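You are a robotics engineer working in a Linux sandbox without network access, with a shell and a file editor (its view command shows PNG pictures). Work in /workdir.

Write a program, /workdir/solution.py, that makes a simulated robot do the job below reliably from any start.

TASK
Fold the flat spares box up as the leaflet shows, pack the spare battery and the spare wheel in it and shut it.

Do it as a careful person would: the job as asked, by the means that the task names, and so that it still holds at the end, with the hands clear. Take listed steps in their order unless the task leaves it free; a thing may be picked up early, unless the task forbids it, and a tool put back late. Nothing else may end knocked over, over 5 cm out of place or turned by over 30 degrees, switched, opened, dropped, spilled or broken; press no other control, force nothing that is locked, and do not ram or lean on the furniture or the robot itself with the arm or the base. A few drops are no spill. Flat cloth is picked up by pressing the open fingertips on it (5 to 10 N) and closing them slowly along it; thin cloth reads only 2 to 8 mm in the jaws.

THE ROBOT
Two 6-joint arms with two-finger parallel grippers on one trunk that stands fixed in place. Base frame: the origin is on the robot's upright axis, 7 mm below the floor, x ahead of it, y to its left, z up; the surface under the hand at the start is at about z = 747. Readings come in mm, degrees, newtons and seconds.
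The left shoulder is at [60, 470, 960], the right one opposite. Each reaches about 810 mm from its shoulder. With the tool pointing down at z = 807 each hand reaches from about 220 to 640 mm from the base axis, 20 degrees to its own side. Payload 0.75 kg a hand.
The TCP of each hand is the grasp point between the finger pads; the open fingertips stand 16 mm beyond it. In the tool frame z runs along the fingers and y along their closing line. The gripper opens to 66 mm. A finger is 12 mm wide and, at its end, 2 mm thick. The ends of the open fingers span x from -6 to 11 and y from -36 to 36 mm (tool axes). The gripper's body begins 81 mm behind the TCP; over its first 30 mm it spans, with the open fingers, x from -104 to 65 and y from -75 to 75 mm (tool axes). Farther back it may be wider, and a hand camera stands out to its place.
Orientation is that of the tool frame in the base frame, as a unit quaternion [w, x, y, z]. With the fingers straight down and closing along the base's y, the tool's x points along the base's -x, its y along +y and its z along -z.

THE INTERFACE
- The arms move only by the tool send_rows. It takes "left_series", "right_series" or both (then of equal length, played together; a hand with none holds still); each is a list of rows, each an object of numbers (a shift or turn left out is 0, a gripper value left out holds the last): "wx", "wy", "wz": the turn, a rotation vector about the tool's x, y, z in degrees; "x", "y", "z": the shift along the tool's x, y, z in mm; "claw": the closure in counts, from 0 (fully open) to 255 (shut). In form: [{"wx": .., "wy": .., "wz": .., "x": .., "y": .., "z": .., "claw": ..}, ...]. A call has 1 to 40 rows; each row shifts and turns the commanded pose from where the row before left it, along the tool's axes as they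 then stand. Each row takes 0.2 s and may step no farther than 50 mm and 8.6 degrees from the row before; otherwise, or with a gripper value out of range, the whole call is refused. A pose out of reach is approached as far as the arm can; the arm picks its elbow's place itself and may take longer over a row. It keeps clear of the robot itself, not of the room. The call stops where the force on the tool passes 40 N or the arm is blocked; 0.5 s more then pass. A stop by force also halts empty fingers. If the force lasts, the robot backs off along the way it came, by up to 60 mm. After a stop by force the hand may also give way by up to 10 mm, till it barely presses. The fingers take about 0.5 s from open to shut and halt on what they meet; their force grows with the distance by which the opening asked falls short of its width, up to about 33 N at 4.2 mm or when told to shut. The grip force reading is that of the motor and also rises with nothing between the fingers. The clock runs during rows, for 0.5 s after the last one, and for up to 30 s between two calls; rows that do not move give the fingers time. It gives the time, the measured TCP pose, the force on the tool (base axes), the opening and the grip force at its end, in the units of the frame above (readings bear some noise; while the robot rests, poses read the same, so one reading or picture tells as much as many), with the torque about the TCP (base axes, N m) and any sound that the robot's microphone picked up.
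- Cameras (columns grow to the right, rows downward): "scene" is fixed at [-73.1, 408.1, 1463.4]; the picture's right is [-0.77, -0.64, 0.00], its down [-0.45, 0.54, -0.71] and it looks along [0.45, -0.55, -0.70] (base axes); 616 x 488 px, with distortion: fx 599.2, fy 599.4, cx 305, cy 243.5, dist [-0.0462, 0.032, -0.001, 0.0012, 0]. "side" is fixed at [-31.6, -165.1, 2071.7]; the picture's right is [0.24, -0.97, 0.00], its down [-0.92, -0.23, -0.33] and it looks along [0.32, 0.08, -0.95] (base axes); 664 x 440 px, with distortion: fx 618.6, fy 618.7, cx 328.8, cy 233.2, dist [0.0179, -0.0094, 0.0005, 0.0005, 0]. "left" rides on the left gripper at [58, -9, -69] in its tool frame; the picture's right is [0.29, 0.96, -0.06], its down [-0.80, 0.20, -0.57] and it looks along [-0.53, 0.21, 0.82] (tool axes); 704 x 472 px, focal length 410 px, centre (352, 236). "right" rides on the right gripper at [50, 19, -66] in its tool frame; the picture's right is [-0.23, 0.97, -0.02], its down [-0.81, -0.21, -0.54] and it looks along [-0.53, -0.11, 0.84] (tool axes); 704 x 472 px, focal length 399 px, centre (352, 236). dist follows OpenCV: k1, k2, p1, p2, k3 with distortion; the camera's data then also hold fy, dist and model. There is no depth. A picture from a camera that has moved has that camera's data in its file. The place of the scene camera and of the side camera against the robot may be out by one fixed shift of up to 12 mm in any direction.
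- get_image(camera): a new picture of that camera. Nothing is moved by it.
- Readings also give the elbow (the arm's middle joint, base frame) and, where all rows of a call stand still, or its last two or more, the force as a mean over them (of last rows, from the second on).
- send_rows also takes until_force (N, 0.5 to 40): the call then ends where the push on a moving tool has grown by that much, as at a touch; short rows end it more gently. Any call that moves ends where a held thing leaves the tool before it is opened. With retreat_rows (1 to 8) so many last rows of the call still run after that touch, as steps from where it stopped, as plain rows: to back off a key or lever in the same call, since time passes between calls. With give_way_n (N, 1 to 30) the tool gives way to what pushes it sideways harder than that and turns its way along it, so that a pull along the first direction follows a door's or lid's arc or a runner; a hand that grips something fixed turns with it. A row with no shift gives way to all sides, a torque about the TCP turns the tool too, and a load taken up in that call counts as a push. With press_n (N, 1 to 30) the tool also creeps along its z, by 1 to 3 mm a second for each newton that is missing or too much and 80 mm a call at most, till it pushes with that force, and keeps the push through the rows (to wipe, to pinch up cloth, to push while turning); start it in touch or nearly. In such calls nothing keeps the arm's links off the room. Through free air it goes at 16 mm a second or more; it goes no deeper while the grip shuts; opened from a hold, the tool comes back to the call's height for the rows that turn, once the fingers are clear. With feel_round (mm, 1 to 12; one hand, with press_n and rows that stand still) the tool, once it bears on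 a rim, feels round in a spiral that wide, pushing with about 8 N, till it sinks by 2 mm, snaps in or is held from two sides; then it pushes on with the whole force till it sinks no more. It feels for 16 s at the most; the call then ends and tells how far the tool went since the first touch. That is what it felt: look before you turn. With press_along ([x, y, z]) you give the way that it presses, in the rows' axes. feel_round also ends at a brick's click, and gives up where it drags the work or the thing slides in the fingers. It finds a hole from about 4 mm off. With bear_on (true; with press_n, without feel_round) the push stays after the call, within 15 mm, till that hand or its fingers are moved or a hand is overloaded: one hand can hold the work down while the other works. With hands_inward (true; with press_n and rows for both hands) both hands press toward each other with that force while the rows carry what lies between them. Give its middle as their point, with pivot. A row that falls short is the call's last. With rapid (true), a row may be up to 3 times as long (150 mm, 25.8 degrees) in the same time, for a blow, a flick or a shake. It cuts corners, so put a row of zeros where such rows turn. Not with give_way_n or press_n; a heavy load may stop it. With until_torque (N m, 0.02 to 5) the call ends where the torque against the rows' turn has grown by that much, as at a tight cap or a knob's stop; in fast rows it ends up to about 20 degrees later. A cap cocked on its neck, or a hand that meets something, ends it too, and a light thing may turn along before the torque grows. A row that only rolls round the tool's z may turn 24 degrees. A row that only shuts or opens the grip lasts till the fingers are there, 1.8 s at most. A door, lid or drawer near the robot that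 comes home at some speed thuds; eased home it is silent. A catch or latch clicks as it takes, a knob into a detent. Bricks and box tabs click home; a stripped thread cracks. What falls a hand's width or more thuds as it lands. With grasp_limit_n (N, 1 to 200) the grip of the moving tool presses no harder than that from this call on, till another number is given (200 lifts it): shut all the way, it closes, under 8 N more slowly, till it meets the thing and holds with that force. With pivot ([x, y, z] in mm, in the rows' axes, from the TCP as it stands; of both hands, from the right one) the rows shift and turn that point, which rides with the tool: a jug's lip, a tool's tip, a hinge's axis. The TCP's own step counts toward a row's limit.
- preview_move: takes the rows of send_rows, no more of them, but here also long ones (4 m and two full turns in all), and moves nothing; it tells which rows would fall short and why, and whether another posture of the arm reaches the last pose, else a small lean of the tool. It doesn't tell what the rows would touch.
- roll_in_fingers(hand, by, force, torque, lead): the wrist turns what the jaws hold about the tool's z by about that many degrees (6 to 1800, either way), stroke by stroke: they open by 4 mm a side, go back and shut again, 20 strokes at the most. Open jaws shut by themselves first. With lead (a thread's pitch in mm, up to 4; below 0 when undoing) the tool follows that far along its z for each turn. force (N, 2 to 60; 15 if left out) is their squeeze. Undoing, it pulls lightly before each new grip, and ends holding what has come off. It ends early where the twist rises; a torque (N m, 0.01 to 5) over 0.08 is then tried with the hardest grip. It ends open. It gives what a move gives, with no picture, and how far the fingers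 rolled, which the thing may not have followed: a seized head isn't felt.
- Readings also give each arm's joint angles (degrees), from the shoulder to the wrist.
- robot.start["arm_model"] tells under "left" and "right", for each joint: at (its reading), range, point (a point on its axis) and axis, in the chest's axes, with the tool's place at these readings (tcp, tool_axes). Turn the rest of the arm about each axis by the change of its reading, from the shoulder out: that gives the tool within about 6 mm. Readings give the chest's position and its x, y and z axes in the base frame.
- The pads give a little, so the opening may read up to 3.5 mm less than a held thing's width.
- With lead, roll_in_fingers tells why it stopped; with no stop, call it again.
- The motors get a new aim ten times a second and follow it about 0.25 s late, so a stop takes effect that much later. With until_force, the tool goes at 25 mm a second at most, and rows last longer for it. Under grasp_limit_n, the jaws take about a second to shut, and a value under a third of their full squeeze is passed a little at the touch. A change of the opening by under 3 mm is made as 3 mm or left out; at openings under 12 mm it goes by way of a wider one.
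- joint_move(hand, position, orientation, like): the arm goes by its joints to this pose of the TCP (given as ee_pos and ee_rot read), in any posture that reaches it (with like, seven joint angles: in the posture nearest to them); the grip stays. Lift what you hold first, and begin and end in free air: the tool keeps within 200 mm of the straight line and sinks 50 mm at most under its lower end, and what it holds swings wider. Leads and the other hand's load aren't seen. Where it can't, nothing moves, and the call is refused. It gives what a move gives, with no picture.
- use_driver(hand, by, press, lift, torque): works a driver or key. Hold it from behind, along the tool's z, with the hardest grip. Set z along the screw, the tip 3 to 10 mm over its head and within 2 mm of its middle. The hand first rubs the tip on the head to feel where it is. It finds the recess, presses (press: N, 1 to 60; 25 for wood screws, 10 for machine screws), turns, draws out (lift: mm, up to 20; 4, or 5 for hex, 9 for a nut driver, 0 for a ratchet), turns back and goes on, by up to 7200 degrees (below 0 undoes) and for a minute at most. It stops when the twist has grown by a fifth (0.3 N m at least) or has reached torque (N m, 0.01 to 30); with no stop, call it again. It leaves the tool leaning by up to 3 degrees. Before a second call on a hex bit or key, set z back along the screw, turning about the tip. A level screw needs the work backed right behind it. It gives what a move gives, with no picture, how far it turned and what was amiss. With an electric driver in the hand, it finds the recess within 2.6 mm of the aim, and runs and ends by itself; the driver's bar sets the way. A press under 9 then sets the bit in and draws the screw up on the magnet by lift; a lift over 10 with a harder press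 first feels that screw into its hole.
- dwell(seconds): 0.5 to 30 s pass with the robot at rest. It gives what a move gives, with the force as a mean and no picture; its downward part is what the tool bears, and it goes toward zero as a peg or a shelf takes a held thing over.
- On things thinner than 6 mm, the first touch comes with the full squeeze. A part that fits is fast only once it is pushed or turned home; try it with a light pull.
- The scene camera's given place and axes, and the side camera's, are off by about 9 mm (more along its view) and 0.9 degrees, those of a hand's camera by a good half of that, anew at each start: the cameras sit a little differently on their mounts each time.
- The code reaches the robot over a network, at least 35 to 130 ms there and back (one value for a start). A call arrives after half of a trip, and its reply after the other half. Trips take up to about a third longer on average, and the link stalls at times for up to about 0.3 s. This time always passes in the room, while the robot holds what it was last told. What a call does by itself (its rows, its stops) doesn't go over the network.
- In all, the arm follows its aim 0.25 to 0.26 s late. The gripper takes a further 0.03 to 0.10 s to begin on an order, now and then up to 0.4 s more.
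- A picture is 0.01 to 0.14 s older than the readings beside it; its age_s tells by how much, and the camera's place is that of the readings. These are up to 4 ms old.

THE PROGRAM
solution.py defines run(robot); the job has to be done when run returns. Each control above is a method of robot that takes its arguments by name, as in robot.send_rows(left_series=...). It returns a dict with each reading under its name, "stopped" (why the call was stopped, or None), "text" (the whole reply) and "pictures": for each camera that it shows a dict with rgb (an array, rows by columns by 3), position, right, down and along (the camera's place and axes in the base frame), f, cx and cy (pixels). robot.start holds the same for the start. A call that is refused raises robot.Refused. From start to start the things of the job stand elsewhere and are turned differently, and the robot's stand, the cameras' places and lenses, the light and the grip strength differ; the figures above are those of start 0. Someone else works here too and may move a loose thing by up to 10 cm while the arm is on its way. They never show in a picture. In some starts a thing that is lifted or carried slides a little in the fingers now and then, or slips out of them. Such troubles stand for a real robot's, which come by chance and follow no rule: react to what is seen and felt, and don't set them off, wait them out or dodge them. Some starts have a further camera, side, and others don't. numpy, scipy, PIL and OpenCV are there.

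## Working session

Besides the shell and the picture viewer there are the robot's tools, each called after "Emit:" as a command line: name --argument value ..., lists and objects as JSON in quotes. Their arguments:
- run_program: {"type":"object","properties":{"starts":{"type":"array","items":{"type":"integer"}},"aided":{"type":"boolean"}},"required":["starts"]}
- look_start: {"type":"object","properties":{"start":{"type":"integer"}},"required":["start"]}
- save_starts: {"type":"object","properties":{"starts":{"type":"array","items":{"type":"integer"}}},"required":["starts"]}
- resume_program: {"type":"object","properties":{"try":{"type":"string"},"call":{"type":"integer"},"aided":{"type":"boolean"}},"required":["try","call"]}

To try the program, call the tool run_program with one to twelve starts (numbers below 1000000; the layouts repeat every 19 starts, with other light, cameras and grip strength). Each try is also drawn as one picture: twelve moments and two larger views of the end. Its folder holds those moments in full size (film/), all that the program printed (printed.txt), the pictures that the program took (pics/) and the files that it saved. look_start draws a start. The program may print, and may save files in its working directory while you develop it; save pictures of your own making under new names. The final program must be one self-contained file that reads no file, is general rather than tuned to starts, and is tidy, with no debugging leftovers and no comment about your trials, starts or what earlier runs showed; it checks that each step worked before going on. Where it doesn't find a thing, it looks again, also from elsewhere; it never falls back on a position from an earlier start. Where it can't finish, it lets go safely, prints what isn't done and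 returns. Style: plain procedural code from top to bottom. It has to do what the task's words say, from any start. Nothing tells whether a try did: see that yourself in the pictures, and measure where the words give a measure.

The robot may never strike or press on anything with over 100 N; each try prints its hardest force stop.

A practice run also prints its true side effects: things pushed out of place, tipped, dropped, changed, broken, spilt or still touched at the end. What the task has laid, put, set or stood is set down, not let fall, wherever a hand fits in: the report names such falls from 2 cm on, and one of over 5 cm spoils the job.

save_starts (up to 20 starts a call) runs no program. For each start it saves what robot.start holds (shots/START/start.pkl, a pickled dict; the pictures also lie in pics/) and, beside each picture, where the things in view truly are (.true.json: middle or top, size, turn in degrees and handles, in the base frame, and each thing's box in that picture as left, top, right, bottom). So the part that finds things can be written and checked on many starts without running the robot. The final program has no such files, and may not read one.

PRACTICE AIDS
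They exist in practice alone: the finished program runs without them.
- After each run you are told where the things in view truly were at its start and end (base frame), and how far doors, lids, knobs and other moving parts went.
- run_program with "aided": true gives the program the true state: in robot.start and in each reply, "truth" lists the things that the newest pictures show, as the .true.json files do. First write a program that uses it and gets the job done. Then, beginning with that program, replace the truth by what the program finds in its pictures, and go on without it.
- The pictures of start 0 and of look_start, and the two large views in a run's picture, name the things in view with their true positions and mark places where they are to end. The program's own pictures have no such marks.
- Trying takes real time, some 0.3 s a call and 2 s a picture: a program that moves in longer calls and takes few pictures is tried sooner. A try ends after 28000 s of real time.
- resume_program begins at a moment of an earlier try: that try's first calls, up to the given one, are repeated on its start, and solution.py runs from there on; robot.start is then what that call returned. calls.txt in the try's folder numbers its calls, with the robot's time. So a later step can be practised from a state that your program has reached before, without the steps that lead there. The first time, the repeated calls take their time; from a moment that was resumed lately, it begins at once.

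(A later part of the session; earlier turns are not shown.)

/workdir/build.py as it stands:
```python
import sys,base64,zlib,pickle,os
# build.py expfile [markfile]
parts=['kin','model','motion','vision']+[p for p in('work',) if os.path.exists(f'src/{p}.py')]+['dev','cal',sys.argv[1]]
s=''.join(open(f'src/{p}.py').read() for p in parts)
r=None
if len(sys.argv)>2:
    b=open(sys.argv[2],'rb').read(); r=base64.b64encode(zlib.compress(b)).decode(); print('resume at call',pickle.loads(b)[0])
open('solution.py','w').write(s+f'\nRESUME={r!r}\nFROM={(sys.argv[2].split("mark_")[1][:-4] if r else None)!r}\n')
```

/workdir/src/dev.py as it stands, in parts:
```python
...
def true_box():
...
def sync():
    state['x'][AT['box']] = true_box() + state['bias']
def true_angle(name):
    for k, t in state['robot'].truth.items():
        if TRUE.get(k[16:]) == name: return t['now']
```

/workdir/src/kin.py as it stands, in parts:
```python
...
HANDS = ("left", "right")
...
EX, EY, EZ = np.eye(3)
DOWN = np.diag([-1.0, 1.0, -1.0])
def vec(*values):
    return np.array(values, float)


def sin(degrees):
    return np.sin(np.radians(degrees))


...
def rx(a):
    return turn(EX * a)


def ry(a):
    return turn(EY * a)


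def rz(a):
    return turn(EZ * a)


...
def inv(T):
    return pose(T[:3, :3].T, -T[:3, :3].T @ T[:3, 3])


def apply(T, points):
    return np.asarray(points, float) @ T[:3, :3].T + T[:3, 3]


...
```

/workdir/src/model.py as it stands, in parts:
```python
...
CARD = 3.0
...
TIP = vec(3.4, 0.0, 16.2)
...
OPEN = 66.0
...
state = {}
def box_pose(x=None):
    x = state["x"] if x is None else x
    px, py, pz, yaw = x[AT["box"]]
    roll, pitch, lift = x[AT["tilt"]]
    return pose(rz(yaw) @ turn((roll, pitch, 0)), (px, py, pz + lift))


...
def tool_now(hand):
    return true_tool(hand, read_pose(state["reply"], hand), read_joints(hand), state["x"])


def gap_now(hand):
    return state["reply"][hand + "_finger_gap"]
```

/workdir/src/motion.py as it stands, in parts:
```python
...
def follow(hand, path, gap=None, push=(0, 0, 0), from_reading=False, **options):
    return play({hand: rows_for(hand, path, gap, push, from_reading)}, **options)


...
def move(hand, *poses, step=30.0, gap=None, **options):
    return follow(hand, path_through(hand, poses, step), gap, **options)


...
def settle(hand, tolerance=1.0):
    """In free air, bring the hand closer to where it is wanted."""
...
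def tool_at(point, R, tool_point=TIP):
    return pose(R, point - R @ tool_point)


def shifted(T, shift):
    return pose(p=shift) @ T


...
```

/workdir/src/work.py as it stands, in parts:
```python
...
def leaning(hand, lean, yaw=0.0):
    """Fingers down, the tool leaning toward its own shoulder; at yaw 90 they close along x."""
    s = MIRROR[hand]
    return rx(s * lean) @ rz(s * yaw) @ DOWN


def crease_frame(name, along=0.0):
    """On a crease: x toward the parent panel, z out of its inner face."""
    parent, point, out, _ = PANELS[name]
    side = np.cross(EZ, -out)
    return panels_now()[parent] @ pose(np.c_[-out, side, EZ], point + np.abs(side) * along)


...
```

```bash
cd /workdir && cat > src/exp17.py <<'E'
def fpose(C, u, w, tilt, flip, lean=0, gap=OPEN):
    R = ry(tilt) @ rx(lean * flip) @ rz(90 * flip) @ DOWN
    return C @ tool_at(vec(u, 0, w), R, TIP + EY * flip * gap / 2)
def hold(h, p, lean=25, yaw=90, n=20):
    T = tool_at(apply(box_pose(), (*p, CARD)), leaning(h, lean, yaw), TIP + 5 * EX * np.sign(yaw))
    move(h, shifted(T, EZ * 60), gap=0); move(h, shifted(T, EZ * 10), step=15); settle(h); move(h, T, step=3); follow(h, [T] * 2, push=-EZ * n)
def show(h, name, flip, l):
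    sync(); C = crease_frame(name); T = inv(C) @ tool_now(h); g = gap_now(h)
    print('#%d' % state['robot'].n, l, 'ang', true_angle(name), 'B', apply(T, TIP + EY * flip * g / 2), *[(np.array(state['reply'][k + '_force']) @ C[:3, :3]).round() for k in HANDS], true_box())
def spat(h, name, W, flip, tilt, down, depth=16):
    sync(); C = crease_frame(name)
    w = -1.5 + 1.5 * sin(tilt)
    P = lambda u, dw=0: fpose(C, u, w + dw, -tilt, flip)
    move(h, P(-W - 12, 7), step=15, gap=OPEN); settle(h, .7)
    move(h, P(-W - 12), step=3); move(h, P(-W - 12), P(-W - 3), step=3, push=-EZ * down); show(h, name, flip, 'set %d %d' % (tilt, down))
    move(h, P(-W + depth / 2), step=2, push=-EZ * down); show(h, name, flip, '   in')
    move(h, P(-W + depth), step=2, push=-EZ * down); show(h, name, flip, '   in')
    move(h, P(-W - 12, 3), step=6)
def main():
    state['robot'].get_image(camera='scene'); sync()
    h = 'left'
    move(h, shifted(state[h]['want'], vec(0, 60, 60)))
    hold('right', (0, 20))
    for name, W, flip in (('near front ear', 60, 1), ('far front ear', 60, 1), ('front', 100.8, 1)):
        C = crease_frame(name)
        move(h, fpose(C, -W - 12, 60, -50, flip), gap=OPEN)
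        for tilt, down in ((56, 10), (56, 20), (56, 4), (50, 15), (42, 15)):
            spat(h, name, W, flip, tilt, down)
        move(h, fpose(C, -W - 12, 60, -50, flip))
E
python3 build.py exp17 runs/031_start10/mark_slid.pkl
```

```text
resume at call 82
```

Emit:
resume_program --try "031_start10" --call 82 --aided true

```text
start 10: the program ran to its end; ended at 350 s after 149 calls; force stops 19, the hardest at 51 N; side effects: none; picture: runs/033_start10/film.png
truly, at the start (base frame, mm): flat spares box middle [390.0, -187.0, 735.0], turned 179.0 degrees; spare battery middle [449.0, 105.0, 743.0], turned -31.0 degrees; flat spares box inside top [390.0, -189.0, 737.0], turned 179.0 degrees; spare wheel middle [343.0, 54.0, 743.0], turned -85.0 degrees; flat spares box right side middle [274.0, -185.0, 735.0], turned to 0.0 degrees (shut 90.0, open 0.0); flat spares box right front ear middle [276.0, -63.0, 735.0], turned to -0.0 degrees (shut 90.0, open 0.0); flat spares box front wall middle [392.0, -66.0, 735.0], turned to -0.0 degrees (shut 90.0, open 0.0); flat spares box wall top middle [392.0, -39.0, 735.0], turned to -0.0 degrees (shut 90.0, open 0.0); flat spares box right back ear middle [272.0, -305.0, 735.0], turned to 0.0 degrees (shut 90.0, open 0.0); flat spares box back wall middle [388.0, -308.0, 735.0], turned to -0.0 degrees (shut 90.0, open 0.0); flat spares box inner wall middle [392.0, -12.0, 735.0], turned to 0.0 degrees (shut 90.0, open 0.0); flat spares box left side middle [505.0, -189.0, 735.0], turned to 0.0 degrees (shut 90.0, open 0.0); flat spares box left front ear middle [507.0, -66.0, 735.0], turned to -0.0 degrees (shut 90.0, open 0.0); flat spares box left back ear middle [503.0, -309.0, 735.0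], turned to 0.0 degrees (shut 90.0, open 0.0); flat spares box right lid wing middle [280.0, -425.0, 735.0], turned to 0.0 degrees (shut 90.0, open 0.0); flat spares box lid middle [386.0, -423.0, 735.0], turned to 0.0 degrees (shut 90.0, open 0.0)
truly, at the end (base frame, mm): flat spares box middle [382.0, -187.0, 736.0], turned 176.0 degrees; spare battery middle [444.0, 254.0, 743.0], turned 0.0 degrees; flat spares box inside top [382.0, -189.0, 737.0], turned 176.0 degrees; spare wheel middle [331.0, 252.0, 743.0], turned -84.0 degrees; flat spares box wall top middle [393.0, -39.0, 735.0], turned to -0.0 degrees (shut 90.0, open 0.0); flat spares box front wall middle [391.0, -67.0, 736.0], turned to -0.0 degrees (shut 90.0, open 0.0); flat spares box inner wall middle [395.0, -12.0, 736.0], turned to 0.0 degrees (shut 90.0, open 0.0); flat spares box right front ear middle [276.0, -56.0, 736.0], turned to 0.0 degrees (shut 90.0, open 0.0); flat spares box left front ear middle [506.0, -73.0, 736.0], turned to 0.0 degrees (shut 90.0, open 0.0); flat spares box right side middle [267.0, -179.0, 736.0], turned to 0.0 degrees (shut 90.0, open 0.0); flat spares box left side middle [498.0, -195.0, 736.0], turned to -0.0 degrees (shut 90.0, open 0.0); flat spares box back wall middle [373.0, -307.0, 735.0], turned to 0.0 degrees (shut 90.0, open 0.0); flat spares box right back ear middle [258.0, -298.0, 736.0], turned to 0.0 degrees (shut 90.0, open 0.0); flat spares box left back ear middle [489.0, -315.0, 736.0], turned to 0.0 degrees (shut 90.0, open 0.0); flat spares box lid middle [365.0, -423.0, 735.0], turned to 0.0 degrees (shut 90.0, open 0.0); flat spares box right lid wing middle [259.0, -418.0, 736.0], turned to 0.1 degrees (shut 90.0, open 0.0)
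truly, parts that move: flat spares box right side turns from 90 (shut) to 0 (open) degrees: 0 at the start, 0 to 0 on the way, 0 at the end; flat spares box right front ear turns from 90 (shut) to 0 (open) degrees: -0 at the start, -0 to -0 on the way, 0 at the end; flat spares box front wall turns from 90 (shut) to 0 (open) degrees: -0 at the start, -0 to -0 on the way, -0 at the end; flat spares box wall top turns from 90 (shut) to 0 (open) degrees: -0 at the start, -0 to -0 on the way, -0 at the end; flat spares box right back ear turns from 90 (shut) to 0 (open) degrees: 0 at the start, 0 to 0 on the way, 0 at the end; flat spares box back wall turns from 90 (shut) to 0 (open) degrees: -0 at the start, -0 to -0 on the way, 0 at the end; flat spares box inner wall turns from 90 (shut) to 0 (open) degrees: 0 at the start, 0 to 0 on the way, 0 at the end; flat spares box left side turns from 90 (shut) to 0 (open) degrees: 0 at the start, 0 to 0 on the way, -0 at the end
```

```bash
cd /workdir && cat $(ls -d runs/* | tail -1)/out.txt
```

```text
   #97 stopped in row 4 (left hand): the force on the tool passed its limit at 40 N (the readings are from after the stop); the commanded pose is now the measured one
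#97 set 56 10 ang 0.0 B [-70.3   2.    0.8] [-3. -1.  6.] [-0. -0.  6.] [382.  -69.4   0.   -3.5]
#98    in ang 0.0 B [-61.1   5.8   0.5] [-6. -4. 11.] [0. 1. 0.] [382.4 -73.4   0.   -1.5]
#99    in ang 0.0 B [-61.3  11.8   0.5] [-7. -3. 11.] [-1.  1.  0.] [382.4 -77.2   0.    0.8]
   #105 stopped in row 5 (left hand): the force on the tool passed its limit at 51 N (the readings are from after the stop); the commanded pose is now the measured one
#105 set 56 20 ang 0.0 B [-72.6   1.    0.4] [-4. -2.  6.] [ 0. -0.  0.] [382.4 -77.6   0.    0.9]
   #106 stopped in row 6 (left hand): the force on the tool passed its limit at 44 N (the readings are from after the stop); the commanded pose is now the measured one
#106    in ang 0.0 B [-71.8   2.    1.3] [ 2.  2. -3.] [-0.  0.  0.] [382.4 -77.6   0.    0.9]
   #107 stopped in row 6 (left hand): the force on the tool passed its limit at 50 N (the readings are from after the stop); the commanded pose is now the measured one
#107    in ang 0.0 B [-71.5   2.9   1.2] [ 3.  2. -4.] [ 1. -0.  0.] [382.4 -77.6   0.    0.9]
#115 set 56 4 ang 0.0 B [-65.4   2.    0.4] [-18.  -4.  16.] [-0. -0.  0.] [382.4 -77.6   0.    0.9]
#116    in ang 0.0 B [-61.2   6.5   0.3] [-6. -3. 10.] [ 1. -1. -2.] [380.6 -84.8   0.    2.6]
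#117    in ang 0.0 B [-61.1  12.9   0.4] [-6. -2. 10.] [ 1. -0.  0.] [379.  -90.8   0.    4.1]
   #122 stopped in row 4 (left hand): the force on the tool passed its limit at 49 N (the readings are from after the stop); the commanded pose is now the measured one
#122 set 50 15 ang 0.0 B [-70.    2.    0.5] [-3. -1.  9.] [-0. -0. -1.] [379.  -91.    0.    4.3]
   #123 stopped in row 6 (left hand): the force on the tool passed its limit at 45 N (the readings are from after the stop); the commanded pose is now the measured one
#123    in ang 0.0 B [-69.9   2.7   0.3] [-2.  0.  5.] [-0. -1.  1.] [379.  -91.    0.    4.3]
   #124 stopped in row 8 (left hand): the force on the tool passed its limit at 46 N (the readings are from after the stop); the commanded pose is now the measured one
#124    in ang 0.0 B [-69.5   2.9   0.2] [-2. -1.  7.] [ 1. -0. -0.] [379.  -91.    0.    4.3]
   #132 stopped in row 4 (left hand): the force on the tool passed its limit at 51 N (the readings are from after the stop); the commanded pose is now the measured one
#132 set 42 15 ang 0.0 B [-72.1   2.4  -0.1] [-3. -0.  7.] [ 0. -0.  0.] [379.  -91.    0.    4.3]
   #133 stopped in row 6 (left hand): the force on the tool passed its limit at 47 N (the readings are from after the stop); the commanded pose is now the measured one
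#133    in ang 0.0 B [-71.9   2.6   0. ] [1. 0. 2.] [-1.  0. -0.] [379.  -91.    0.    4.3]
   #134 stopped in row 7 (left hand): the force on the tool passed its limit at 41 N (the readings are from after the stop); the commanded pose is now the measured one
#134    in ang 0.0 B [-70.    4.2   0.2] [ 0.  1. -1.] [-0. -0.  1.] [379.  -91.    0.    4.3]
#143 set 56 10 ang 0.0 B [-69.8   1.8   0.9] [-18. -14.  21.] [ 1.  0. -0.] [379.  -91.    0.    4.3]
#144    in ang 0.0 B [-62.4   6.3   0.9] [-19. -12.  20.] [ 1.  0. -0.] [379.  -91.    0.    4.3]
#145    in ang 0.0 B [-60.5  -9.4   1. ] [-5. -5. 15.] [ 1. -0.  0.] [ 382.2 -101.4    0.     1.7]
   #150 stopped in row 4 (left hand): the force on the tool passed its limit at 40 N (the readings are from after the stop); the commanded pose is now the measured one
#150 set 56 20 ang 0.0 B [-71.3   1.6   1.2] [-1. -0.  4.] [-0. -1. -0.] [ 382.2 -101.4    0.     1.7]
   #151 stopped in row 7 (left hand): the force on the tool passed its limit at 40 N (the readings are from after the stop); the commanded pose is now the measured one
#151    in ang 0.0 B [-70.6   2.    1.6] [ 1. -1.  3.] [ 0. -0.  0.] [ 382.2 -101.4    0.     1.7]
   #152 stopped in row 9 (left hand): the force on the tool passed its limit at 40 N (the readings are from after the stop); the commanded pose is now the measured one
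#152    in ang 0.0 B [-67.2   5.2   1.4] [-0. -2.  3.] [ 1. -1.  0.] [ 382.2 -101.4    0.     1.7]
#159 set 56 4 ang 0.0 B [-67.7   4.8   1.3] [-11. -10.  12.] [-0. -2.  1.] [ 382.2 -101.4    0.     1.7]
#160    in ang -0.0 B [-59.9  -2.5   1.3] [-6. -8.  9.] [-1. -0.  0.] [ 383.6 -107.     0.     0.5]
#161    in ang -0.0 B [-60.   -8.3   1.2] [-7. -9.  9.] [ 0. -1.  0.] [ 385.8 -113.4    0.    -1.1]
#168 set 50 15 ang -0.0 B [-70.9   3.2   0.9] [-19. -20.  25.] [ 0. -0. -0.] [ 385.8 -113.4    0.    -1.1]
   #169 stopped in row 3 (left hand): the force on the tool passed its limit at 40 N (the readings are from after the stop); the commanded pose is now the measured one
#169    in ang -0.0 B [-69.8   4.1   1.3] [2. 3. 2.] [0. 0. 0.] [ 385.8 -113.4    0.    -1.1]
#170    in ang -0.0 B [-60.3  -9.7   1. ] [-6. -8. 13.] [ 1. -1. -0.] [ 387.6 -124.     0.    -3.8]
#178 set 42 15 ang -0.0 B [-70.2   3.2   1. ] [-18. -19.  23.] [-1.  0. -1.] [ 387.6 -124.     0.    -3.8]
   #179 stopped in row 3 (left hand): the force on the tool passed its limit at 40 N (the readings are from after the stop); the commanded pose is now the measured one
#179    in ang -0.0 B [-69.1   3.8   1.1] [ 7. 11.  2.] [-0.  0. -0.] [ 387.6 -124.     0.    -3.8]
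#180    in ang -0.0 B [-60.3   6.1   0.6] [-10.  -3.  15.] [ 2. -0.  0.] [ 387.8 -127.2    0.    -4.4]
#190 set 56 10 ang -0.0 B [-110.     2.1    1. ] [-18. -14.  22.] [-0. -0. -0.] [ 387.2 -128.8    0.    -4.4]
#191    in ang -0.0 B [-101.9    6.2    1.1] [-19. -11.  22.] [ 1. -1. -0.] [ 387.2 -128.8    0.    -4.4]
#192    in ang -0.0 B [-101.5    0.4    1. ] [-5. -4. 15.] [ 0. -0. -0.] [ 385.8 -145.8    0.    -4.4]
#198 set 56 20 ang -0.0 B [-112.2    1.2    1. ] [-18. -12.  31.] [-0. -1.  0.] [ 385.6 -146.2    0.    -4.4]
   #199 stopped in row 3 (left hand): the force on the tool passed its limit at 40 N (the readings are from after the stop); the commanded pose is now the measured one
#199    in ang -0.0 B [-111.9    1.3    1.2] [-1. -0.  4.] [ 0. -1.  0.] [ 385.6 -146.2    0.    -4.4]
   #200 stopped in row 7 (left hand): the force on the tool passed its limit at 40 N (the readings are from after the stop); the commanded pose is now the measured one
#200    in ang -0.0 B [-111.5    2.     1. ] [1. 4. 1.] [ 1. -0. -0.] [ 385.6 -146.2    0.    -4.4]
#207 set 56 4 ang -0.0 B [-109.6    2.6    1. ] [-12.  -9.  12.] [ 0. -0. -0.] [ 385.6 -146.2    0.    -4.4]
#208    in ang -0.0 B [-101.3    0.7    0.7] [-5. -6. 10.] [-0.  1. -1.] [ 385.2 -153.     0.    -4.4]
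#209    in ang -0.0 B [-101.3   -0.5    0.9] [-5. -7. 10.] [1. 0. 1.] [ 384.6 -161.     0.    -4.4]
#217 set 50 15 ang -0.0 B [-113.4    1.2    0.6] [-22. -16.  29.] [-0. -0.  0.] [ 384.4 -161.     0.    -4.4]
   #218 stopped in row 2 (left hand): the force on the tool passed its limit at 40 N (the readings are from after the stop); the commanded pose is now the measured one
#218    in ang -0.0 B [-113.3    1.1    0.9] [1. 3. 1.] [ 1. -1. -0.] [ 384.4 -161.     0.    -4.4]
#219    in ang -0.0 B [-101.3    0.4    0.7] [-6. -5. 13.] [ 0. -0. -0.] [ 383.4 -175.8    0.    -4.4]
#227 set 42 15 ang -0.0 B [-111.4    2.7    0.4] [-19. -14.  27.] [-1. -1.  0.] [ 383.4 -176.     0.    -4.4]
   #228 stopped in row 4 (left hand): the force on the tool passed its limit at 40 N (the readings are from after the stop); the commanded pose is now the measured one
#228    in ang -0.0 B [-109.7    3.4    0.6] [3. 4. 1.] [ 1. -0.  0.] [ 383.4 -176.     0.    -4.4]
#229    in ang -0.0 B [-101.1    4.5    0.4] [-6. -0. 13.] [ 2. -0.  2.] [ 382.  -186.8    0.    -4.3]
```

```bash
cd /workdir && python3 - <<'E'
s=open('src/exp17.py').read()
s=s.replace("follow(h, [T] * 2, push=-EZ * n)","follow(h, [T] * 8, press_n=n, press_along=(-EZ @ T[:3, :3]).tolist(), bear_on=True)")
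s=s.replace("((56, 10), (56, 20), (56, 4), (50, 15), (42, 15))","((56, 3), (56, 7), (48, 5))").replace("(('near front ear', 60, 1), ('far front ear', 60, 1), ('front', 100.8, 1))","(('front', 100.8, 1), ('far front ear', 60, 1))")
s=s.replace("    move(h, P(-W - 12, 3), step=6)","    move(h, P(-W + depth * 1.5), step=2, push=-EZ * down); show(h, name, flip, '   in')\n    move(h, P(-W - 12, 3), step=6)")
open('src/exp17.py','w').write(s)
s=open('src/dev.py').read()
s=s.replace("l[:200]","l[:90]")
open('src/dev.py','w').write(s)
E
python3 build.py exp17 runs/031_start10/mark_slid.pkl
```

```text
resume at call 82
```

Emit:
resume_program --try "031_start10" --call 82 --aided true

```text
start 10: the program ran to its end; ended at 240 s after 67 calls; force stops 0; side effects: pit box is still touched; picture: runs/034_start10/film.png
truly, at the start (base frame, mm): flat spares box middle [390.0, -187.0, 735.0], turned 179.0 degrees; spare battery middle [449.0, 105.0, 743.0], turned -31.0 degrees; flat spares box inside top [390.0, -189.0, 737.0], turned 179.0 degrees; spare wheel middle [343.0, 54.0, 743.0], turned -85.0 degrees; flat spares box right side middle [274.0, -185.0, 735.0], turned to 0.0 degrees (shut 90.0, open 0.0); flat spares box right front ear middle [276.0, -63.0, 735.0], turned to -0.0 degrees (shut 90.0, open 0.0); flat spares box front wall middle [392.0, -66.0, 735.0], turned to -0.0 degrees (shut 90.0, open 0.0); flat spares box wall top middle [392.0, -39.0, 735.0], turned to -0.0 degrees (shut 90.0, open 0.0); flat spares box right back ear middle [272.0, -305.0, 735.0], turned to 0.0 degrees (shut 90.0, open 0.0); flat spares box back wall middle [388.0, -308.0, 735.0], turned to -0.0 degrees (shut 90.0, open 0.0); flat spares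 box inner wall middle [392.0, -12.0, 735.0], turned to 0.0 degrees (shut 90.0, open 0.0); flat spares box left side middle [505.0, -189.0, 735.0], turned to 0.0 degrees (shut 90.0, open 0.0); flat spares box left front ear middle [507.0, -66.0, 735.0], turned to -0.0 degrees (shut 90.0, open 0.0); flat spares box left back ear middle [503.0, -309.0, 735.0], turned to 0.0 degrees (shut 90.0, open 0.0); flat spares box right lid wing middle [280.0, -425.0, 735.0], turned to 0.0 degrees (shut 90.0, open 0.0); flat spares box lid middle [386.0, -423.0, 735.0], turned to 0.0 degrees (shut 90.0, open 0.0)
truly, at the end (base frame, mm): flat spares box middle [391.0, -72.0, 735.0], turned 170.0 degrees; spare battery middle [448.0, 255.0, 743.0], turned 0.0 degrees; flat spares box inside top [390.0, -74.0, 737.0], turned 170.0 degrees; spare wheel middle [331.0, 252.0, 743.0], turned -84.0 degrees; flat spares box front wall middle [412.0, 47.0, 736.0], turned to 0.0 degrees (shut 90.0, open 0.0); flat spares box left front ear middle [526.0, 27.0, 736.0], turned to -0.0 degrees (shut 90.0, open 0.0); flat spares box right side middle [277.0, -51.0, 736.0], turned to 0.0 degrees (shut 90.0, open 0.0); flat spares box left side middle [504.0, -93.0, 736.0], turned to 0.0 degrees (shut 90.0, open 0.0); flat spares box wall top middle [417.0, 73.0, 736.0], turned to -0.1 degrees (shut 90.0, open 0.0); flat spares box inner wall middle [422.0, 100.0, 736.0], turned to 0.0 degrees (shut 90.0, open 0.0); flat spares box right front ear middle [299.0, 69.0, 736.0], turned to 0.0 degrees (shut 90.0, open 0.0); flat spares box back wall middle [369.0, -191.0, 736.0], turned to 0.0 degrees (shut 90.0, open 0.0); flat spares box right back ear middle [255.0, -170.0, 736.0], turned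 to 0.0 degrees (shut 90.0, open 0.0); flat spares box left back ear middle [482.0, -211.0, 736.0], turned to 0.0 degrees (shut 90.0, open 0.0); flat spares box lid middle [348.0, -305.0, 736.0], turned to -0.0 degrees (shut 90.0, open 0.0); flat spares box right lid wing middle [243.0, -289.0, 736.0], turned to 0.1 degrees (shut 90.0, open 0.0)
truly, parts that move: flat spares box right side turns from 90 (shut) to 0 (open) degrees: 0 at the start, 0 to 0 on the way, 0 at the end; flat spares box right front ear turns from 90 (shut) to 0 (open) degrees: -0 at the start, -0 to -0 on the way, 0 at the end; flat spares box front wall turns from 90 (shut) to 0 (open) degrees: -0 at the start, -0 to 0.1 on the way, 0 at the end; flat spares box wall top turns from 90 (shut) to 0 (open) degrees: -0 at the start, -0.1 to -0 on the way, -0.1 at the end; flat spares box right back ear turns from 90 (shut) to 0 (open) degrees: 0 at the start, 0 to 0 on the way, 0 at the end; flat spares box back wall turns from 90 (shut) to 0 (open) degrees: -0 at the start, -0 to -0 on the way, 0 at the end; flat spares box inner wall turns from 90 (shut) to 0 (open) degrees: 0 at the start, 0 to 0.1 on the way, 0 at the end; flat spares box left side turns from 90 (shut) to 0 (open) degrees: 0 at the start, 0 to 0 on the way, 0 at the end
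```

```bash
cd /workdir && cat $(ls -d runs/* | tail -1)/out.txt
```

```text
#95 set 56 3 ang 0.0 B [-106.7    3.2    2.5] [-7. -5. 14.] [11. -6. 21.] [387.4 -62.    0.   -3.8]
#96    in ang 0.0 B [-101.     2.7    2.2] [-17. -12.  19.] [11. -8. 22.] [387.6 -62.2   0.   -3.8]
#97    in ang 0.0 B [-100.8    3.4    2.2] [-25. -14.  22.] [12. -8. 23.] [389.  -64.2   0.   -4.3]
#98    in ang 0.0 B [-100.9    3.2    1.9] [-28. -15.  23.] [13. -5. 22.] [390.4 -68.4   0.   -4.9]
#104 set 56 7 ang 0.0 B [-108.     1.2    1.1] [-12. -11.  18.] [10. -5. 22.] [391.  -67.4   0.   -4.7]
#105    in ang 0.0 B [-100.8    6.6    1. ] [-14.  -5.  16.] [13. -6. 24.] [391.  -67.    0.   -4.9]
#106    in ang 0.0 B [-100.9   11.2    0.9] [-22.  -9.  20.] [13. -5. 23.] [391.  -67.4   0.   -4.7]
#107    in ang 0.0 B [-100.9   12.6    0.8] [-25.  -8.  22.] [12. -4. 20.] [392.  -71.6   0.   -5.3]
#112 set 48 5 ang 0.0 B [-111.2    1.4    0.8] [-13. -12.  15.] [10. -2. 22.] [392.  -72.    0.   -5.5]
#113    in ang 0.0 B [-101.     6.8    0.9] [-13.  -8.  14.] [12. -4. 23.] [392.  -71.6   0.   -5.3]
#114    in ang 0.0 B [-100.8   10.5    0.7] [-20.  -8.  18.] [13. -4. 23.] [392.  -71.6   0.   -5.3]
#115    in ang 0.1 B [-100.8   13.8    0.7] [-26. -10.  20.] [14. -5. 24.] [392.2 -72.4   0.   -5.8]
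#125 set 56 3 ang 0.0 B [-68.2   2.5   1.4] [ -8. -11.   7.] [13. -5. 23.] [392.6 -72.2   0.   -5.8]
#126    in ang 0.0 B [-59.3   4.6   1.2] [ -9. -13.   8.] [13. -6. 24.] [392.6 -72.    0.   -5.6]
#127    in ang 0.0 B [-60.    9.3   1.2] [-13. -14.   9.] [14. -4. 24.] [392.2 -72.    0.   -6.3]
#128    in ang -0.0 B [-60.    9.1   1.1] [-17. -14.   9.] [15. -5. 24.] [392.  -72.4   0.   -7.2]
#133 set 56 7 ang -0.0 B [-70.9   1.6   1.2] [-12. -17.  16.] [13. -6. 23.] [392.  -72.2   0.   -7.2]
#134    in ang -0.0 B [-64.6   5.3   1.1] [-15. -14.  16.] [13. -5. 23.] [392.  -72.2   0.   -7.2]
#135    in ang 0.0 B [-59.7   8.7   1.2] [-14. -13.  14.] [14. -5. 23.] [391.8 -72.    0.   -7.5]
#136    in ang -0.0 B [-60.    8.4   1.2] [-16. -13.  15.] [16. -5. 25.] [391.  -72.4   0.   -9. ]
#144 set 48 5 ang -0.0 B [-70.1   2.    1.1] [-12. -19.  14.] [13. -5. 22.] [391.2 -72.4   0.   -9. ]
#145    in ang -0.0 B [-62.9   5.5   1.1] [-13. -17.  14.] [14. -4. 22.] [391.2 -72.4   0.   -9. ]
#146    in ang -0.0 B [-59.8   9.1   1. ] [-14. -14.  13.] [14. -5. 23.] [391.  -72.4   0.   -9. ]
#147    in ang 0.0 B [-60.   10.1   1.1] [-14. -11.  13.] [ 9. -3. 23.] [390.8 -72.2   0.  -10.4]
```

```bash
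cd /workdir && grep -l "ear" src/exp*.py; for r in runs/0*; do if grep -q "ear [0-9]" $r/out.txt 2>/dev/null; then echo $r; fi; done; cat src/exp11.py | head -60
```

```text
src/exp10.py
src/exp11.py
src/exp13.py
src/exp14.py
src/exp15.py
src/exp16.py
src/exp17.py
src/exp7.py
src/exp8.py
src/exp9.py
runs/010_start10
runs/013_start10
runs/014_start10
runs/015_start10
runs/017_start10
runs/018_start10
runs/019_start10
def crease_frame(name, along=0.0):
    parent, point, out, _ = PANELS[name]
    v = np.cross(EZ, -out)
    return panels_now()[parent] @ pose(np.c_[-out, v, EZ], point + v * along)
def pinch_pose(C, a, z, tilt, gap, lean, flip):
    R = ry(tilt) @ rx(lean) @ rz(90 * flip) @ DOWN
    return C @ tool_at(vec(a, 0, z), R, TIP - EY * flip * gap / 2 + EX * 5 * np.clip(-R[2, 0] * 20, -1, 1))
def sin(a): return np.sin(np.radians(a))
def cos(a): return np.cos(np.radians(a))
def stroke(h, name, along, W, flip, top=50, N=18, drag=0.6, n=14):
    state['robot'].get_image(camera='scene'); sync()
    C = crease_frame(name, along); rest = true_angle(name) or 0
    a = min(OPEN - 5 - W * cos(rest) + 0.1 * W * sin(rest), 0.75 * W)
    t0 = -2.2 if rest < 5 else 2
    def shift(t): return drag * min(t - t0, 32)
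    def P(t, g, z=1.5): return pinch_pose(C, a + shift(t), z, t, g, 0, flip)
    def show(l):
        c = state['x'][AT['box']].copy(); sync(); T = inv(crease_frame(name, along)) @ tool_now(h); g = gap_now(h)
        print('#%d' % state['robot'].n, l, true_angle(name), 'A', apply(T, TIP - EY * flip * g / 2)[::2], 'B', apply(T, TIP + EY * flip * g / 2)[::2], 'gap %.1f/%.1f' % (g, state[h]['gap']), state['reply'][h + '_grasp_force'], (np.array(state['reply'][h + '_force']) @ C[:3, :3]).round(), 'moved', (inv(C) @ crease_frame(name, along))[:2, 3])
    def sweep(ts, gs, squeeze=0, N=N, inward=0):
        ts, gs = np.broadcast_arrays(ts, gs)
        path = [P(t, g) for t, g in zip(ts, gs)]
        return follow(h, path + path[-1:], np.r_[state[h]['gap'], gs - squeeze], -EZ * N + C[:3, 0] * inward)
    def steps(g0, g1): return np.linspace(g0, g1, max(int(abs(g1 - g0) / 3.1), 1) + 1)[1:]
    h0 = W * sin(rest - max(t0, 0))
    def span(t): return a * cos(t) + np.sqrt(W ** 2 - np.minimum(h0 + a * sin(t), 0.9 * W) ** 2) - 0.1 * h0
    print('--- stroke', name, 'rest', rest, 'a %.1f' % a)
    move(h, P(t0, 66, 60)); move(h, P(t0, 66, 8), step=15); settle(h, .6); state['robot'].get_image(camera='scene')
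    move(h, P(t0, 66), step=3); sweep([t0], 66); show('down')
    sweep(t0, steps(66, span(t0) - 1), n / 2.1, inward=8); show('shut')
    for ts in np.linspace(t0, top, 26)[1:].reshape(5, 5):
        sweep(ts, span(ts) - 1 - ts / 20, n / 2.1, inward=8); show('tilt %d' % ts[-1])
        if state['reply'][h + '_grasp_force'] < 2: top = ts[-1]; rest = 0; break
    if rest > 20:
        for gs in np.array_split(steps(gap_now(h), 14), 3):
            if len(gs): sweep(top, gs, 8); show('close')
            if gap_now(h) > gs[-1] + 6: break
    sweep(top, steps(gap_now(h), 66), N=12); show('open')
    move(h, P(top, 66, 30), P(0, 66, 70), step=10); show('up')
def main():
    state['robot'].get_image(camera='scene'); state['bias'] = state['x'][AT['box']] - true_box()
    for k in range(3):
        for name, along, W, flip in (('near side', -20, 48, 1), ('far side', 20, 48, -1)):
            stroke('right', name, along, W, flip)
    mark('sides')
```

```bash
cd /workdir && grep -n "back ear\|front ear" src/exp*.py | cut -c1-200; for r in runs/0*; do if grep -q "k ear\|t ear" $r/out.txt 2>/dev/null; then echo $r; grep -A14 -m1 "k ear\|t ear" $r/out.txt | cut -c1-170; fi; done | head -70; cat src/exp14.py
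```

```text
src/exp17.py:25:    for name, W, flip in (('front', 100.8, 1), ('far front ear', 60, 1)):
src/exp7.py:4:    # near back ear: hinge Y=-93, end Y=-148.6
runs/010_start10
  T#83 tilt 4 A [-103.8    3.1] B [-103.8    3.1] box [424.0, -182.0, 736.0] -4.0 tilt 0 near back ear 1, near front ear 1 | miss [0.3 6.7 4.3] F [-11.2, -4.2, 12.5] gap 
  T#84 unload A [-102.     4.1] B [-102.     4.1] box [426.0, -184.0, 736.0] -4.0 tilt 0 near back ear 1, near front ear 1 | miss [ 2.   2.4 -0.7] F [0.9, 1.1, -6.1] gap 
  T#85 open box [426.0, -184.0, 736.0] -4.0 tilt 0 near back ear 1, near front ear 1 | miss [ 3.3  2.3 -0.7] F [1.8, 1.7, -6.1] gap 66.0 0.2
  T#88 up box [426.0, -184.0, 736.0] -4.0 tilt 0 near back ear 1, near front ear 1 | miss [ 0.2 -0.2 -0.3] F [4.5, 5.2, -1.9] gap 66.0 0.2
fit right 11 204 [15. -3.  0. -3.] [ 388.4 -184.1  733.9   -3.4] [ 0.  0. -0. -0. -0.  0.]
runs/013_start10
  T#52 tilt 5 A [-86.3   2.8] B [-146.9    7.5] box [390.0, -187.0, 736.0] -1.0 tilt 0 near back ear 7.6 | miss [0.2 3.1 5.3] F [-14.1, -8.6, 24.1] gap 60.8 6.1
  T#53 tilt 10 A [-86.2   3.2] B [-145.9   13.1] box [390.0, -186.0, 736.0] -1.0 tilt 0 near back ear 13.2 | miss [0.6 0.9 5.9] F [-12.4, -13.0, 28.9] gap 60.5 5.3
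  T#54 tilt 20 A [-86.1   3.5] B [-142.4   23.7] box [390.0, -186.0, 736.0] -1.0 tilt 0 near back ear 24.7 | miss [0.9 1.2 6.3] F [-10.9, -11.3, 28.5] gap 59.8 4.1
  T#55 tilt 30 A [-85.7   3.7] B [-136.6   33.1] box [390.0, -186.0, 736.0] -1.0 tilt 0 near back ear 36.0 | miss [1.1 1.7 6.5] F [-9.1, -10.4, 28.1] gap 58.8 4.9
  T#56 tilt 40 A [-85.6   4.4] B [-130.1   41.2] box [390.0, -186.0, 736.0] -1.0 tilt 0 near back ear 46.7 | miss [1.2 1.7 6.9] F [-7.3, -5.9, 22.8] gap 57.8 3.8
   #57 stopped in row 3 (right hand): the held thing left the tool; the commanded pose is now the measured one
STOPPED stopped in row 3 (right hand): the held thing left the tool; the commanded pose is now the measured one
  T#57 unload A [-96.6  12.4] B [-121.1   33. ] box [391.0, -183.0, 736.0] -1.0 tilt 0 near back ear 19.4 | miss [0. 0. 0.] F [0.3, 0.4, -0.4] gap 32.0 0.1
  T#58 open A [-80.5  10.6] B [-131.1   52.4] box [392.0, -181.0, 736.0] -1.0 tilt 0 near back ear 19.4 | miss [1.2 3.  2.8] F [4.3, 6.3, -6.2] gap 65.6 0.0
  T#59 up A [-92.4  85.6] B [-156.9   73.9] box [392.0, -181.0, 736.0] -1.0 tilt 0 near back ear 19.4 | miss [1.5 2.8 4. ] F [6.9, 5.0, -2.8] gap 65.6 0.1
  T#60 later A [-92.4  85.6] B [-156.9   73.9] box [392.0, -181.0, 736.0] -1.0 tilt 0 near back ear 19.4 | miss [1.5 2.8 4. ] F [6.9, 5.0, -2.8] gap 65.6 0.1
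  T#66 fold 60 A [-53.   51.8] B [-117.6   40.4] box [393.0, -179.0, 736.0] -2.0 tilt 0 near back ear 20.7 | miss [ 0.6 -2.3 -0.1] F [-1.1, -1.5, -6.5] gap 65.6 0.0
  T#67 back A [-73.2  21.1] B [-137.8    9.9] box [393.0, -179.0, 736.0] -2.0 tilt 0 near back ear 15.0 | miss [-0.1 -0.7  0.5] F [2.5, 2.2, 4.5] gap 65.6 0.0
  T#68 fold 90 A [-30.   57.3] B [-94.6  46. ] box [393.0, -179.0, 736.0] -2.0 tilt 0 near back ear 15.1 | miss [ 0.6 -1.8 -0.6] F [-5.9, -5.8, 1.6] gap 65.6 0.1
  T#69 back A [-71.3  29.2] B [-135.9   18.1] box [393.0, -179.0, 736.0] -2.0 tilt 0 near back ear 15.1 | miss [-0.6 -0.8  1. ] F [2.8, 2.0, 5.2] gap 65.6 0.0
runs/014_start10
  T#50 tilt 5 B [-146.5    7.9] box [390.0, -186.0, 736.0] -1.0 tilt 0 near back ear 6.7
  T#51 tilt 20 B [-142.3   23.4] box [390.0, -186.0, 736.0] -1.0 tilt 0 near back ear 23.4
  T#52 tilt 30 B [-137.1   32.7] box [390.0, -186.0, 736.0] -1.0 tilt 0 near back ear 34.4
  T#53 eased B [-144.9   11.1] box [390.0, -184.0, 736.0] -1.0 tilt 0 near back ear 10.2
  T#54 open B [-150.    12.1] box [390.0, -183.0, 736.0] -1.0 tilt 0 near back ear 10.1
  T#55 up B [-150.8   38.6] box [390.0, -183.0, 736.0] -1.0 tilt 0 near back ear 10.1
  T#58 hold box [391.0, -186.0, 735.0] 0.0 tilt 0 near back ear 10.1 | miss [ 1.  -3.6  9.1] F [-6.5, 12.8, 9.0] gap 66.0 0.0
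   #61 stopped in row 4 (right hand): the force on the tool passed its limit at 46 N (the readings are from after the stop); the commanded pose is now the measured one
STOPPED stopped in row 4 (right hand): the force on the tool passed its limit at 46 N (the readings are from after the stop); the commanded pose is now the measured one
  T#61 fold 40 B [-157.8    3.3] box [392.0, -186.0, 736.0] 0.0 tilt 0 near back ear 10.1
  T#62 back B [-137.1   19.1] box [392.0, -186.0, 736.0] 0.0 tilt 0 near back ear 10.1
  T#63 fold 60 B [-120.    40.9] box [392.0, -186.0, 736.0] 0.0 tilt 0 near back ear 10.1
  T#64 back B [-135.9   22.5] box [392.0, -186.0, 736.0] 0.0 tilt 0 near back ear 10.1
  T#65 fold 90 B [-96.7  47.7] box [392.0, -186.0, 736.0] 0.0 tilt 0 near back ear 10.1
  T#66 back B [-127.6   33.6] box [392.0, -186.0, 736.0] 0.0 tilt 0 near back ear 10.1
runs/015_start10
  T#52 tilt 5 B [-146.8    7.8] box [390.0, -187.0, 736.0] -1.0 tilt 0 near back ear 8.0
  T#53 tilt 20 B [-142.3   23.4] box [390.0, -186.0, 736.0] -1.0 tilt 0 near back ear 24.7
  T#54 tilt 30 B [-137.1   33. ] box [390.0, -186.0, 736.0] -1.0 tilt 0 near back ear 35.9
  T#55 eased B [-143.2   20.1] box [390.0, -186.0, 736.0] -1.0 tilt 0 near back ear 20.6
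  T#56 open B [-149.    21.5] box [390.0, -185.0, 735.0] -1.0 tilt 0 near back ear 14.3
  T#57 up B [-150.5   50.2] box [390.0, -185.0, 736.0] -1.0 tilt 0 near back ear 14.3
  T#63 hold box [392.0, -188.0, 735.0] 0.0 tilt 0 near back ear 14.3 | miss [ 0.4 -3.8  8.8] F [-7.2, 13.6, 10.0] gap 66.0 0.1
  T#66 fold 40 B [-127.4   28.9] box [392.0, -188.0, 735.0] 0.0 tilt 0 near back ear 42.2
  T#67 back B [-134.1   17. ] box [392.0, -188.0, 735.0] 0.0 tilt 0 near back ear 27.9
  T#68 fold 60 B [-118.7   37.2] box [392.0, -188.0, 736.0] 0.0 tilt 0 near back ear 56.9
  T#69 back B [-133.7   20.1] box [392.0, -188.0, 735.0] 0.0 tilt 0 near back ear 31.0
  T#70 fold 90 B [-94.3  45.4] box [392.0, -188.0, 735.0] 0.0 tilt 0 near back ear 89.9
  T#71 back B [-125.8   31.6] box [392.0, -188.0, 735.0] 0.0 tilt 0 near back ear 45.6
  T#72 fold 110 B [-80.1  45.7] box [392.0, -188.0, 735.0] 0.0 tilt 0 near back ear 108.1
  T#73 back B [-123.9   33. ] box [392.0, -189.0, 735.0] 0.0 tilt 0 near back ear 54.6
runs/017_start10
  T#84 left up box [391.0, -188.0, 736.0] 0.0 tilt 0 near back ear 88.7 | miss [-1.6 -0.5 -4.1] F [8.8, -15.6, -6.9] gap 66.0 0.0
  T#85 grip box [390.0, -189.0, 736.0] 0.0 tilt 0 near back ear 89.3 | miss [-1.1 -0.3 -1.6] F [-1.0, -1.2, 2.9] gap 2.0 20.9
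  T#87 lift box [390.0, -190.0, 751.0] -1.0 tilt 4 near back ear 86.2, near side -2.0, back -2.0 | miss [-1.3 -0.4 -3. ] F [-0.8, -1.7, -8.6] gap 2.0 21.3
[('', 751.0, None), ('', 743.0, None), ('', 743.0, None), ('right back ear', 786.0, 86.2), ('front wall', 743.0, 0.3), ('wall top', 741.0, -0.0), ('right front ear', 745.
  T#91 straddle box [390.0, -190.0, 751.0] -1.0 tilt 4 near back ear 86.3, near side -2.0, back -2.0 | miss [ 0.1 -0.6 -0.6] F [6.2, -15.9, -6.5] gap 66.0 0.0
  T#93 shut box [395.0, -195.0, 751.0] -3.0 tilt 4 near back ear 86.3, near side -2.3, back -2.0 | miss [-2.5 -0.8  0.3] F [-5.6, 13.3, 3.7] gap 48.7 0.8
  T#94 let go box [398.0, -197.0, 736.0] -3.0 tilt 0 near back ear 86.3 | miss [-0.6  0.6 -0.8] F [-3.5, 8.2, 3.3] gap 10.6 0.1
  T#95 away box [398.0, -197.0, 736.0] -3.0 tilt 0 near back ear 86.3 | miss [-0.7  0.6 -0.8] F [-4.5, 11.2, 3.7] gap 0.0 7.7
MARK held 95 t 204.2
  T#96 down 15 box [398.0, -197.0, 736.0] -3.0 tilt 0 near back ear 86.3 | miss [-0.3  1.   1.8] F [-7.7, 15.2, 3.3] gap 0.0 7.4
  T#97 down 10 box [398.0, -197.0, 736.0] -3.0 tilt 0 near back ear 86.3 | miss [ 0.3 -0.6  2.9] F [-6.0, 15.2, 3.4] gap 0.0 7.1
  T#98 down 5 box [398.0, -197.0, 736.0] -3.0 tilt 0 near back ear 86.3 | miss [ 0.9 -0.6  2.9] F [-0.8, 2.5, 2.6] gap 0.0 7.6
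  T#99 down 0 box [398.0, -197.0, 736.0] -3.0 tilt 0 near back ear 86.3 | miss [ 0.9 -0.6  3.3] F [-5.4, 14.4, 6.1] gap 0.0 7.2
  T#100 down -6 box [398.0, -198.0, 735.0] -3.0 tilt 0 near back ear 86.3 | miss [ 1.8 -2.4  9.2] F [-6.5, 14.3, 8.6] gap 0.0 7.4
  T#101 tilt -5 box [398.0, -199.0, 735.0] -3.0 tilt 0 near back ear 86.3 | miss [ 1.9 -3.5  9.2] F [-6.2, 13.3, 7.0] gap 0.0 7.7
def crease_frame(name, along=0.0):
    parent, point, out, _ = PANELS[name]
    v = np.cross(EZ, -out)
    return panels_now()[parent] @ pose(np.c_[-out, v, EZ], point + v * along)
def pinch_pose(C, a, z, tilt, gap, lean, flip):
    R = ry(tilt) @ rx(lean) @ rz(90 * flip) @ DOWN
    return C @ tool_at(vec(a, 0, z), R, TIP - EY * flip * gap / 2 + EX * 5 * np.clip(-R[2, 0] * 20, -1, 1))
def sin(a): return np.sin(np.radians(a))
def cos(a): return np.cos(np.radians(a))

def stroke(h, name, along, W, flip, top=52, N=15, n=12, r=7):
    state['robot'].get_image(camera='scene'); sync()
    C = crease_frame(name, along); rest = true_angle(name) or 0
    t0 = -3.5 if rest < 5 else 0
    def P(th, t, g, r=r, z=0):
        A = ry(th) @ vec(-r, 0, 1.5)
        return pinch_pose(C, A[0], A[2] + z, t, g, 0, flip)
    def show(l):
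        sync(); T = inv(crease_frame(name, along) @ pose(ry(true_angle(name) or 0))) @ tool_now(h); g = gap_now(h)
        print('#%d' % state['robot'].n, l, true_angle(name), 'A', apply(T, TIP - EY * flip * g / 2)[::2], 'B', apply(T, TIP + EY * flip * g / 2)[::2], 'gap %.1f/%.1f' % (g, state[h]['gap']), state['reply'][h + '_grasp_force'], (np.array(state['reply'][h + '_force']) @ C[:3, :3]).round(), 'moved', (inv(C) @ crease_frame(name, along))[:2, 3])
    def sweep(ths, ts, gs, squeeze=0, N=N, rs=r):
        ths, ts, gs, rs = np.broadcast_arrays(ths, ts, gs, rs)
        path = [P(*p) for p in zip(ths, ts, gs, rs)]
        return follow(h, path + path[-1:], np.r_[state[h]['gap'], gs - squeeze], -EZ * N)
    def steps(g0, g1): return np.linspace(g0, g1, max(int(abs(g1 - g0) / 3.1), 1) + 1)[1:]
    d0 = rest - t0
    h0 = (W - r) * sin(d0) - 3 * cos(d0)
    g0 = (W - r) * cos(d0) + 3 * sin(d0) - 0.1 * h0
    print('--- stroke', name, 'rest', rest)
    move(h, P(rest, t0, g0 + 6, z=60), gap=g0 + 6); move(h, P(rest, t0, g0 + 6, z=8), step=15); settle(h, .6); state['robot'].get_image(camera='scene')
    move(h, P(rest, t0, g0 + 6), step=3); sweep([rest], t0, g0 + 6, N=N if rest < 15 else 0); show('down')
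    sweep(rest, t0, steps(g0 + 6, g0 - 1), n / 2.1, N=N if rest < 15 else 0); show('shut')
    for ts in np.linspace(t0, top, 16)[1:].reshape(5, 3):
        sweep(ts + d0, ts, g0 - 1, n / 2.1, N=10); show('tilt %d' % ts[-1])
        if state['reply'][h + '_grasp_force'] < 2: top = ts[-1]; rest = 0; break
    d = d0; rr = r
    if rest > 20:
        for ds in np.linspace(d0, 85, 10)[1:].reshape(3, 3):
            L = (h0 + 3 * cos(ds)) / sin(ds)
            sweep(top + ds, top, L * cos(ds) + 3 * sin(ds) - 0.1 * h0, 8, N=5, rs=W - L); show('close %d' % ds[-1])
        d = 85; rr = W - L[-1]
    T = state[h]['want']; follow(h, [T] * 3, 66); show('open')
    move(h, pose(p=EZ * 60) @ T, P(0, 0, 66, z=80), step=10); show('up')
def main():
    state['robot'].get_image(camera='scene'); state['bias'] = state['x'][AT['box']] - true_box()
    for k in range(2):
        for name, along, W, flip in (('near side', -20, 48, 1), ('far side', 20, 48, -1)):
            stroke('right', name, along, W, flip)
    mark('sides')
```

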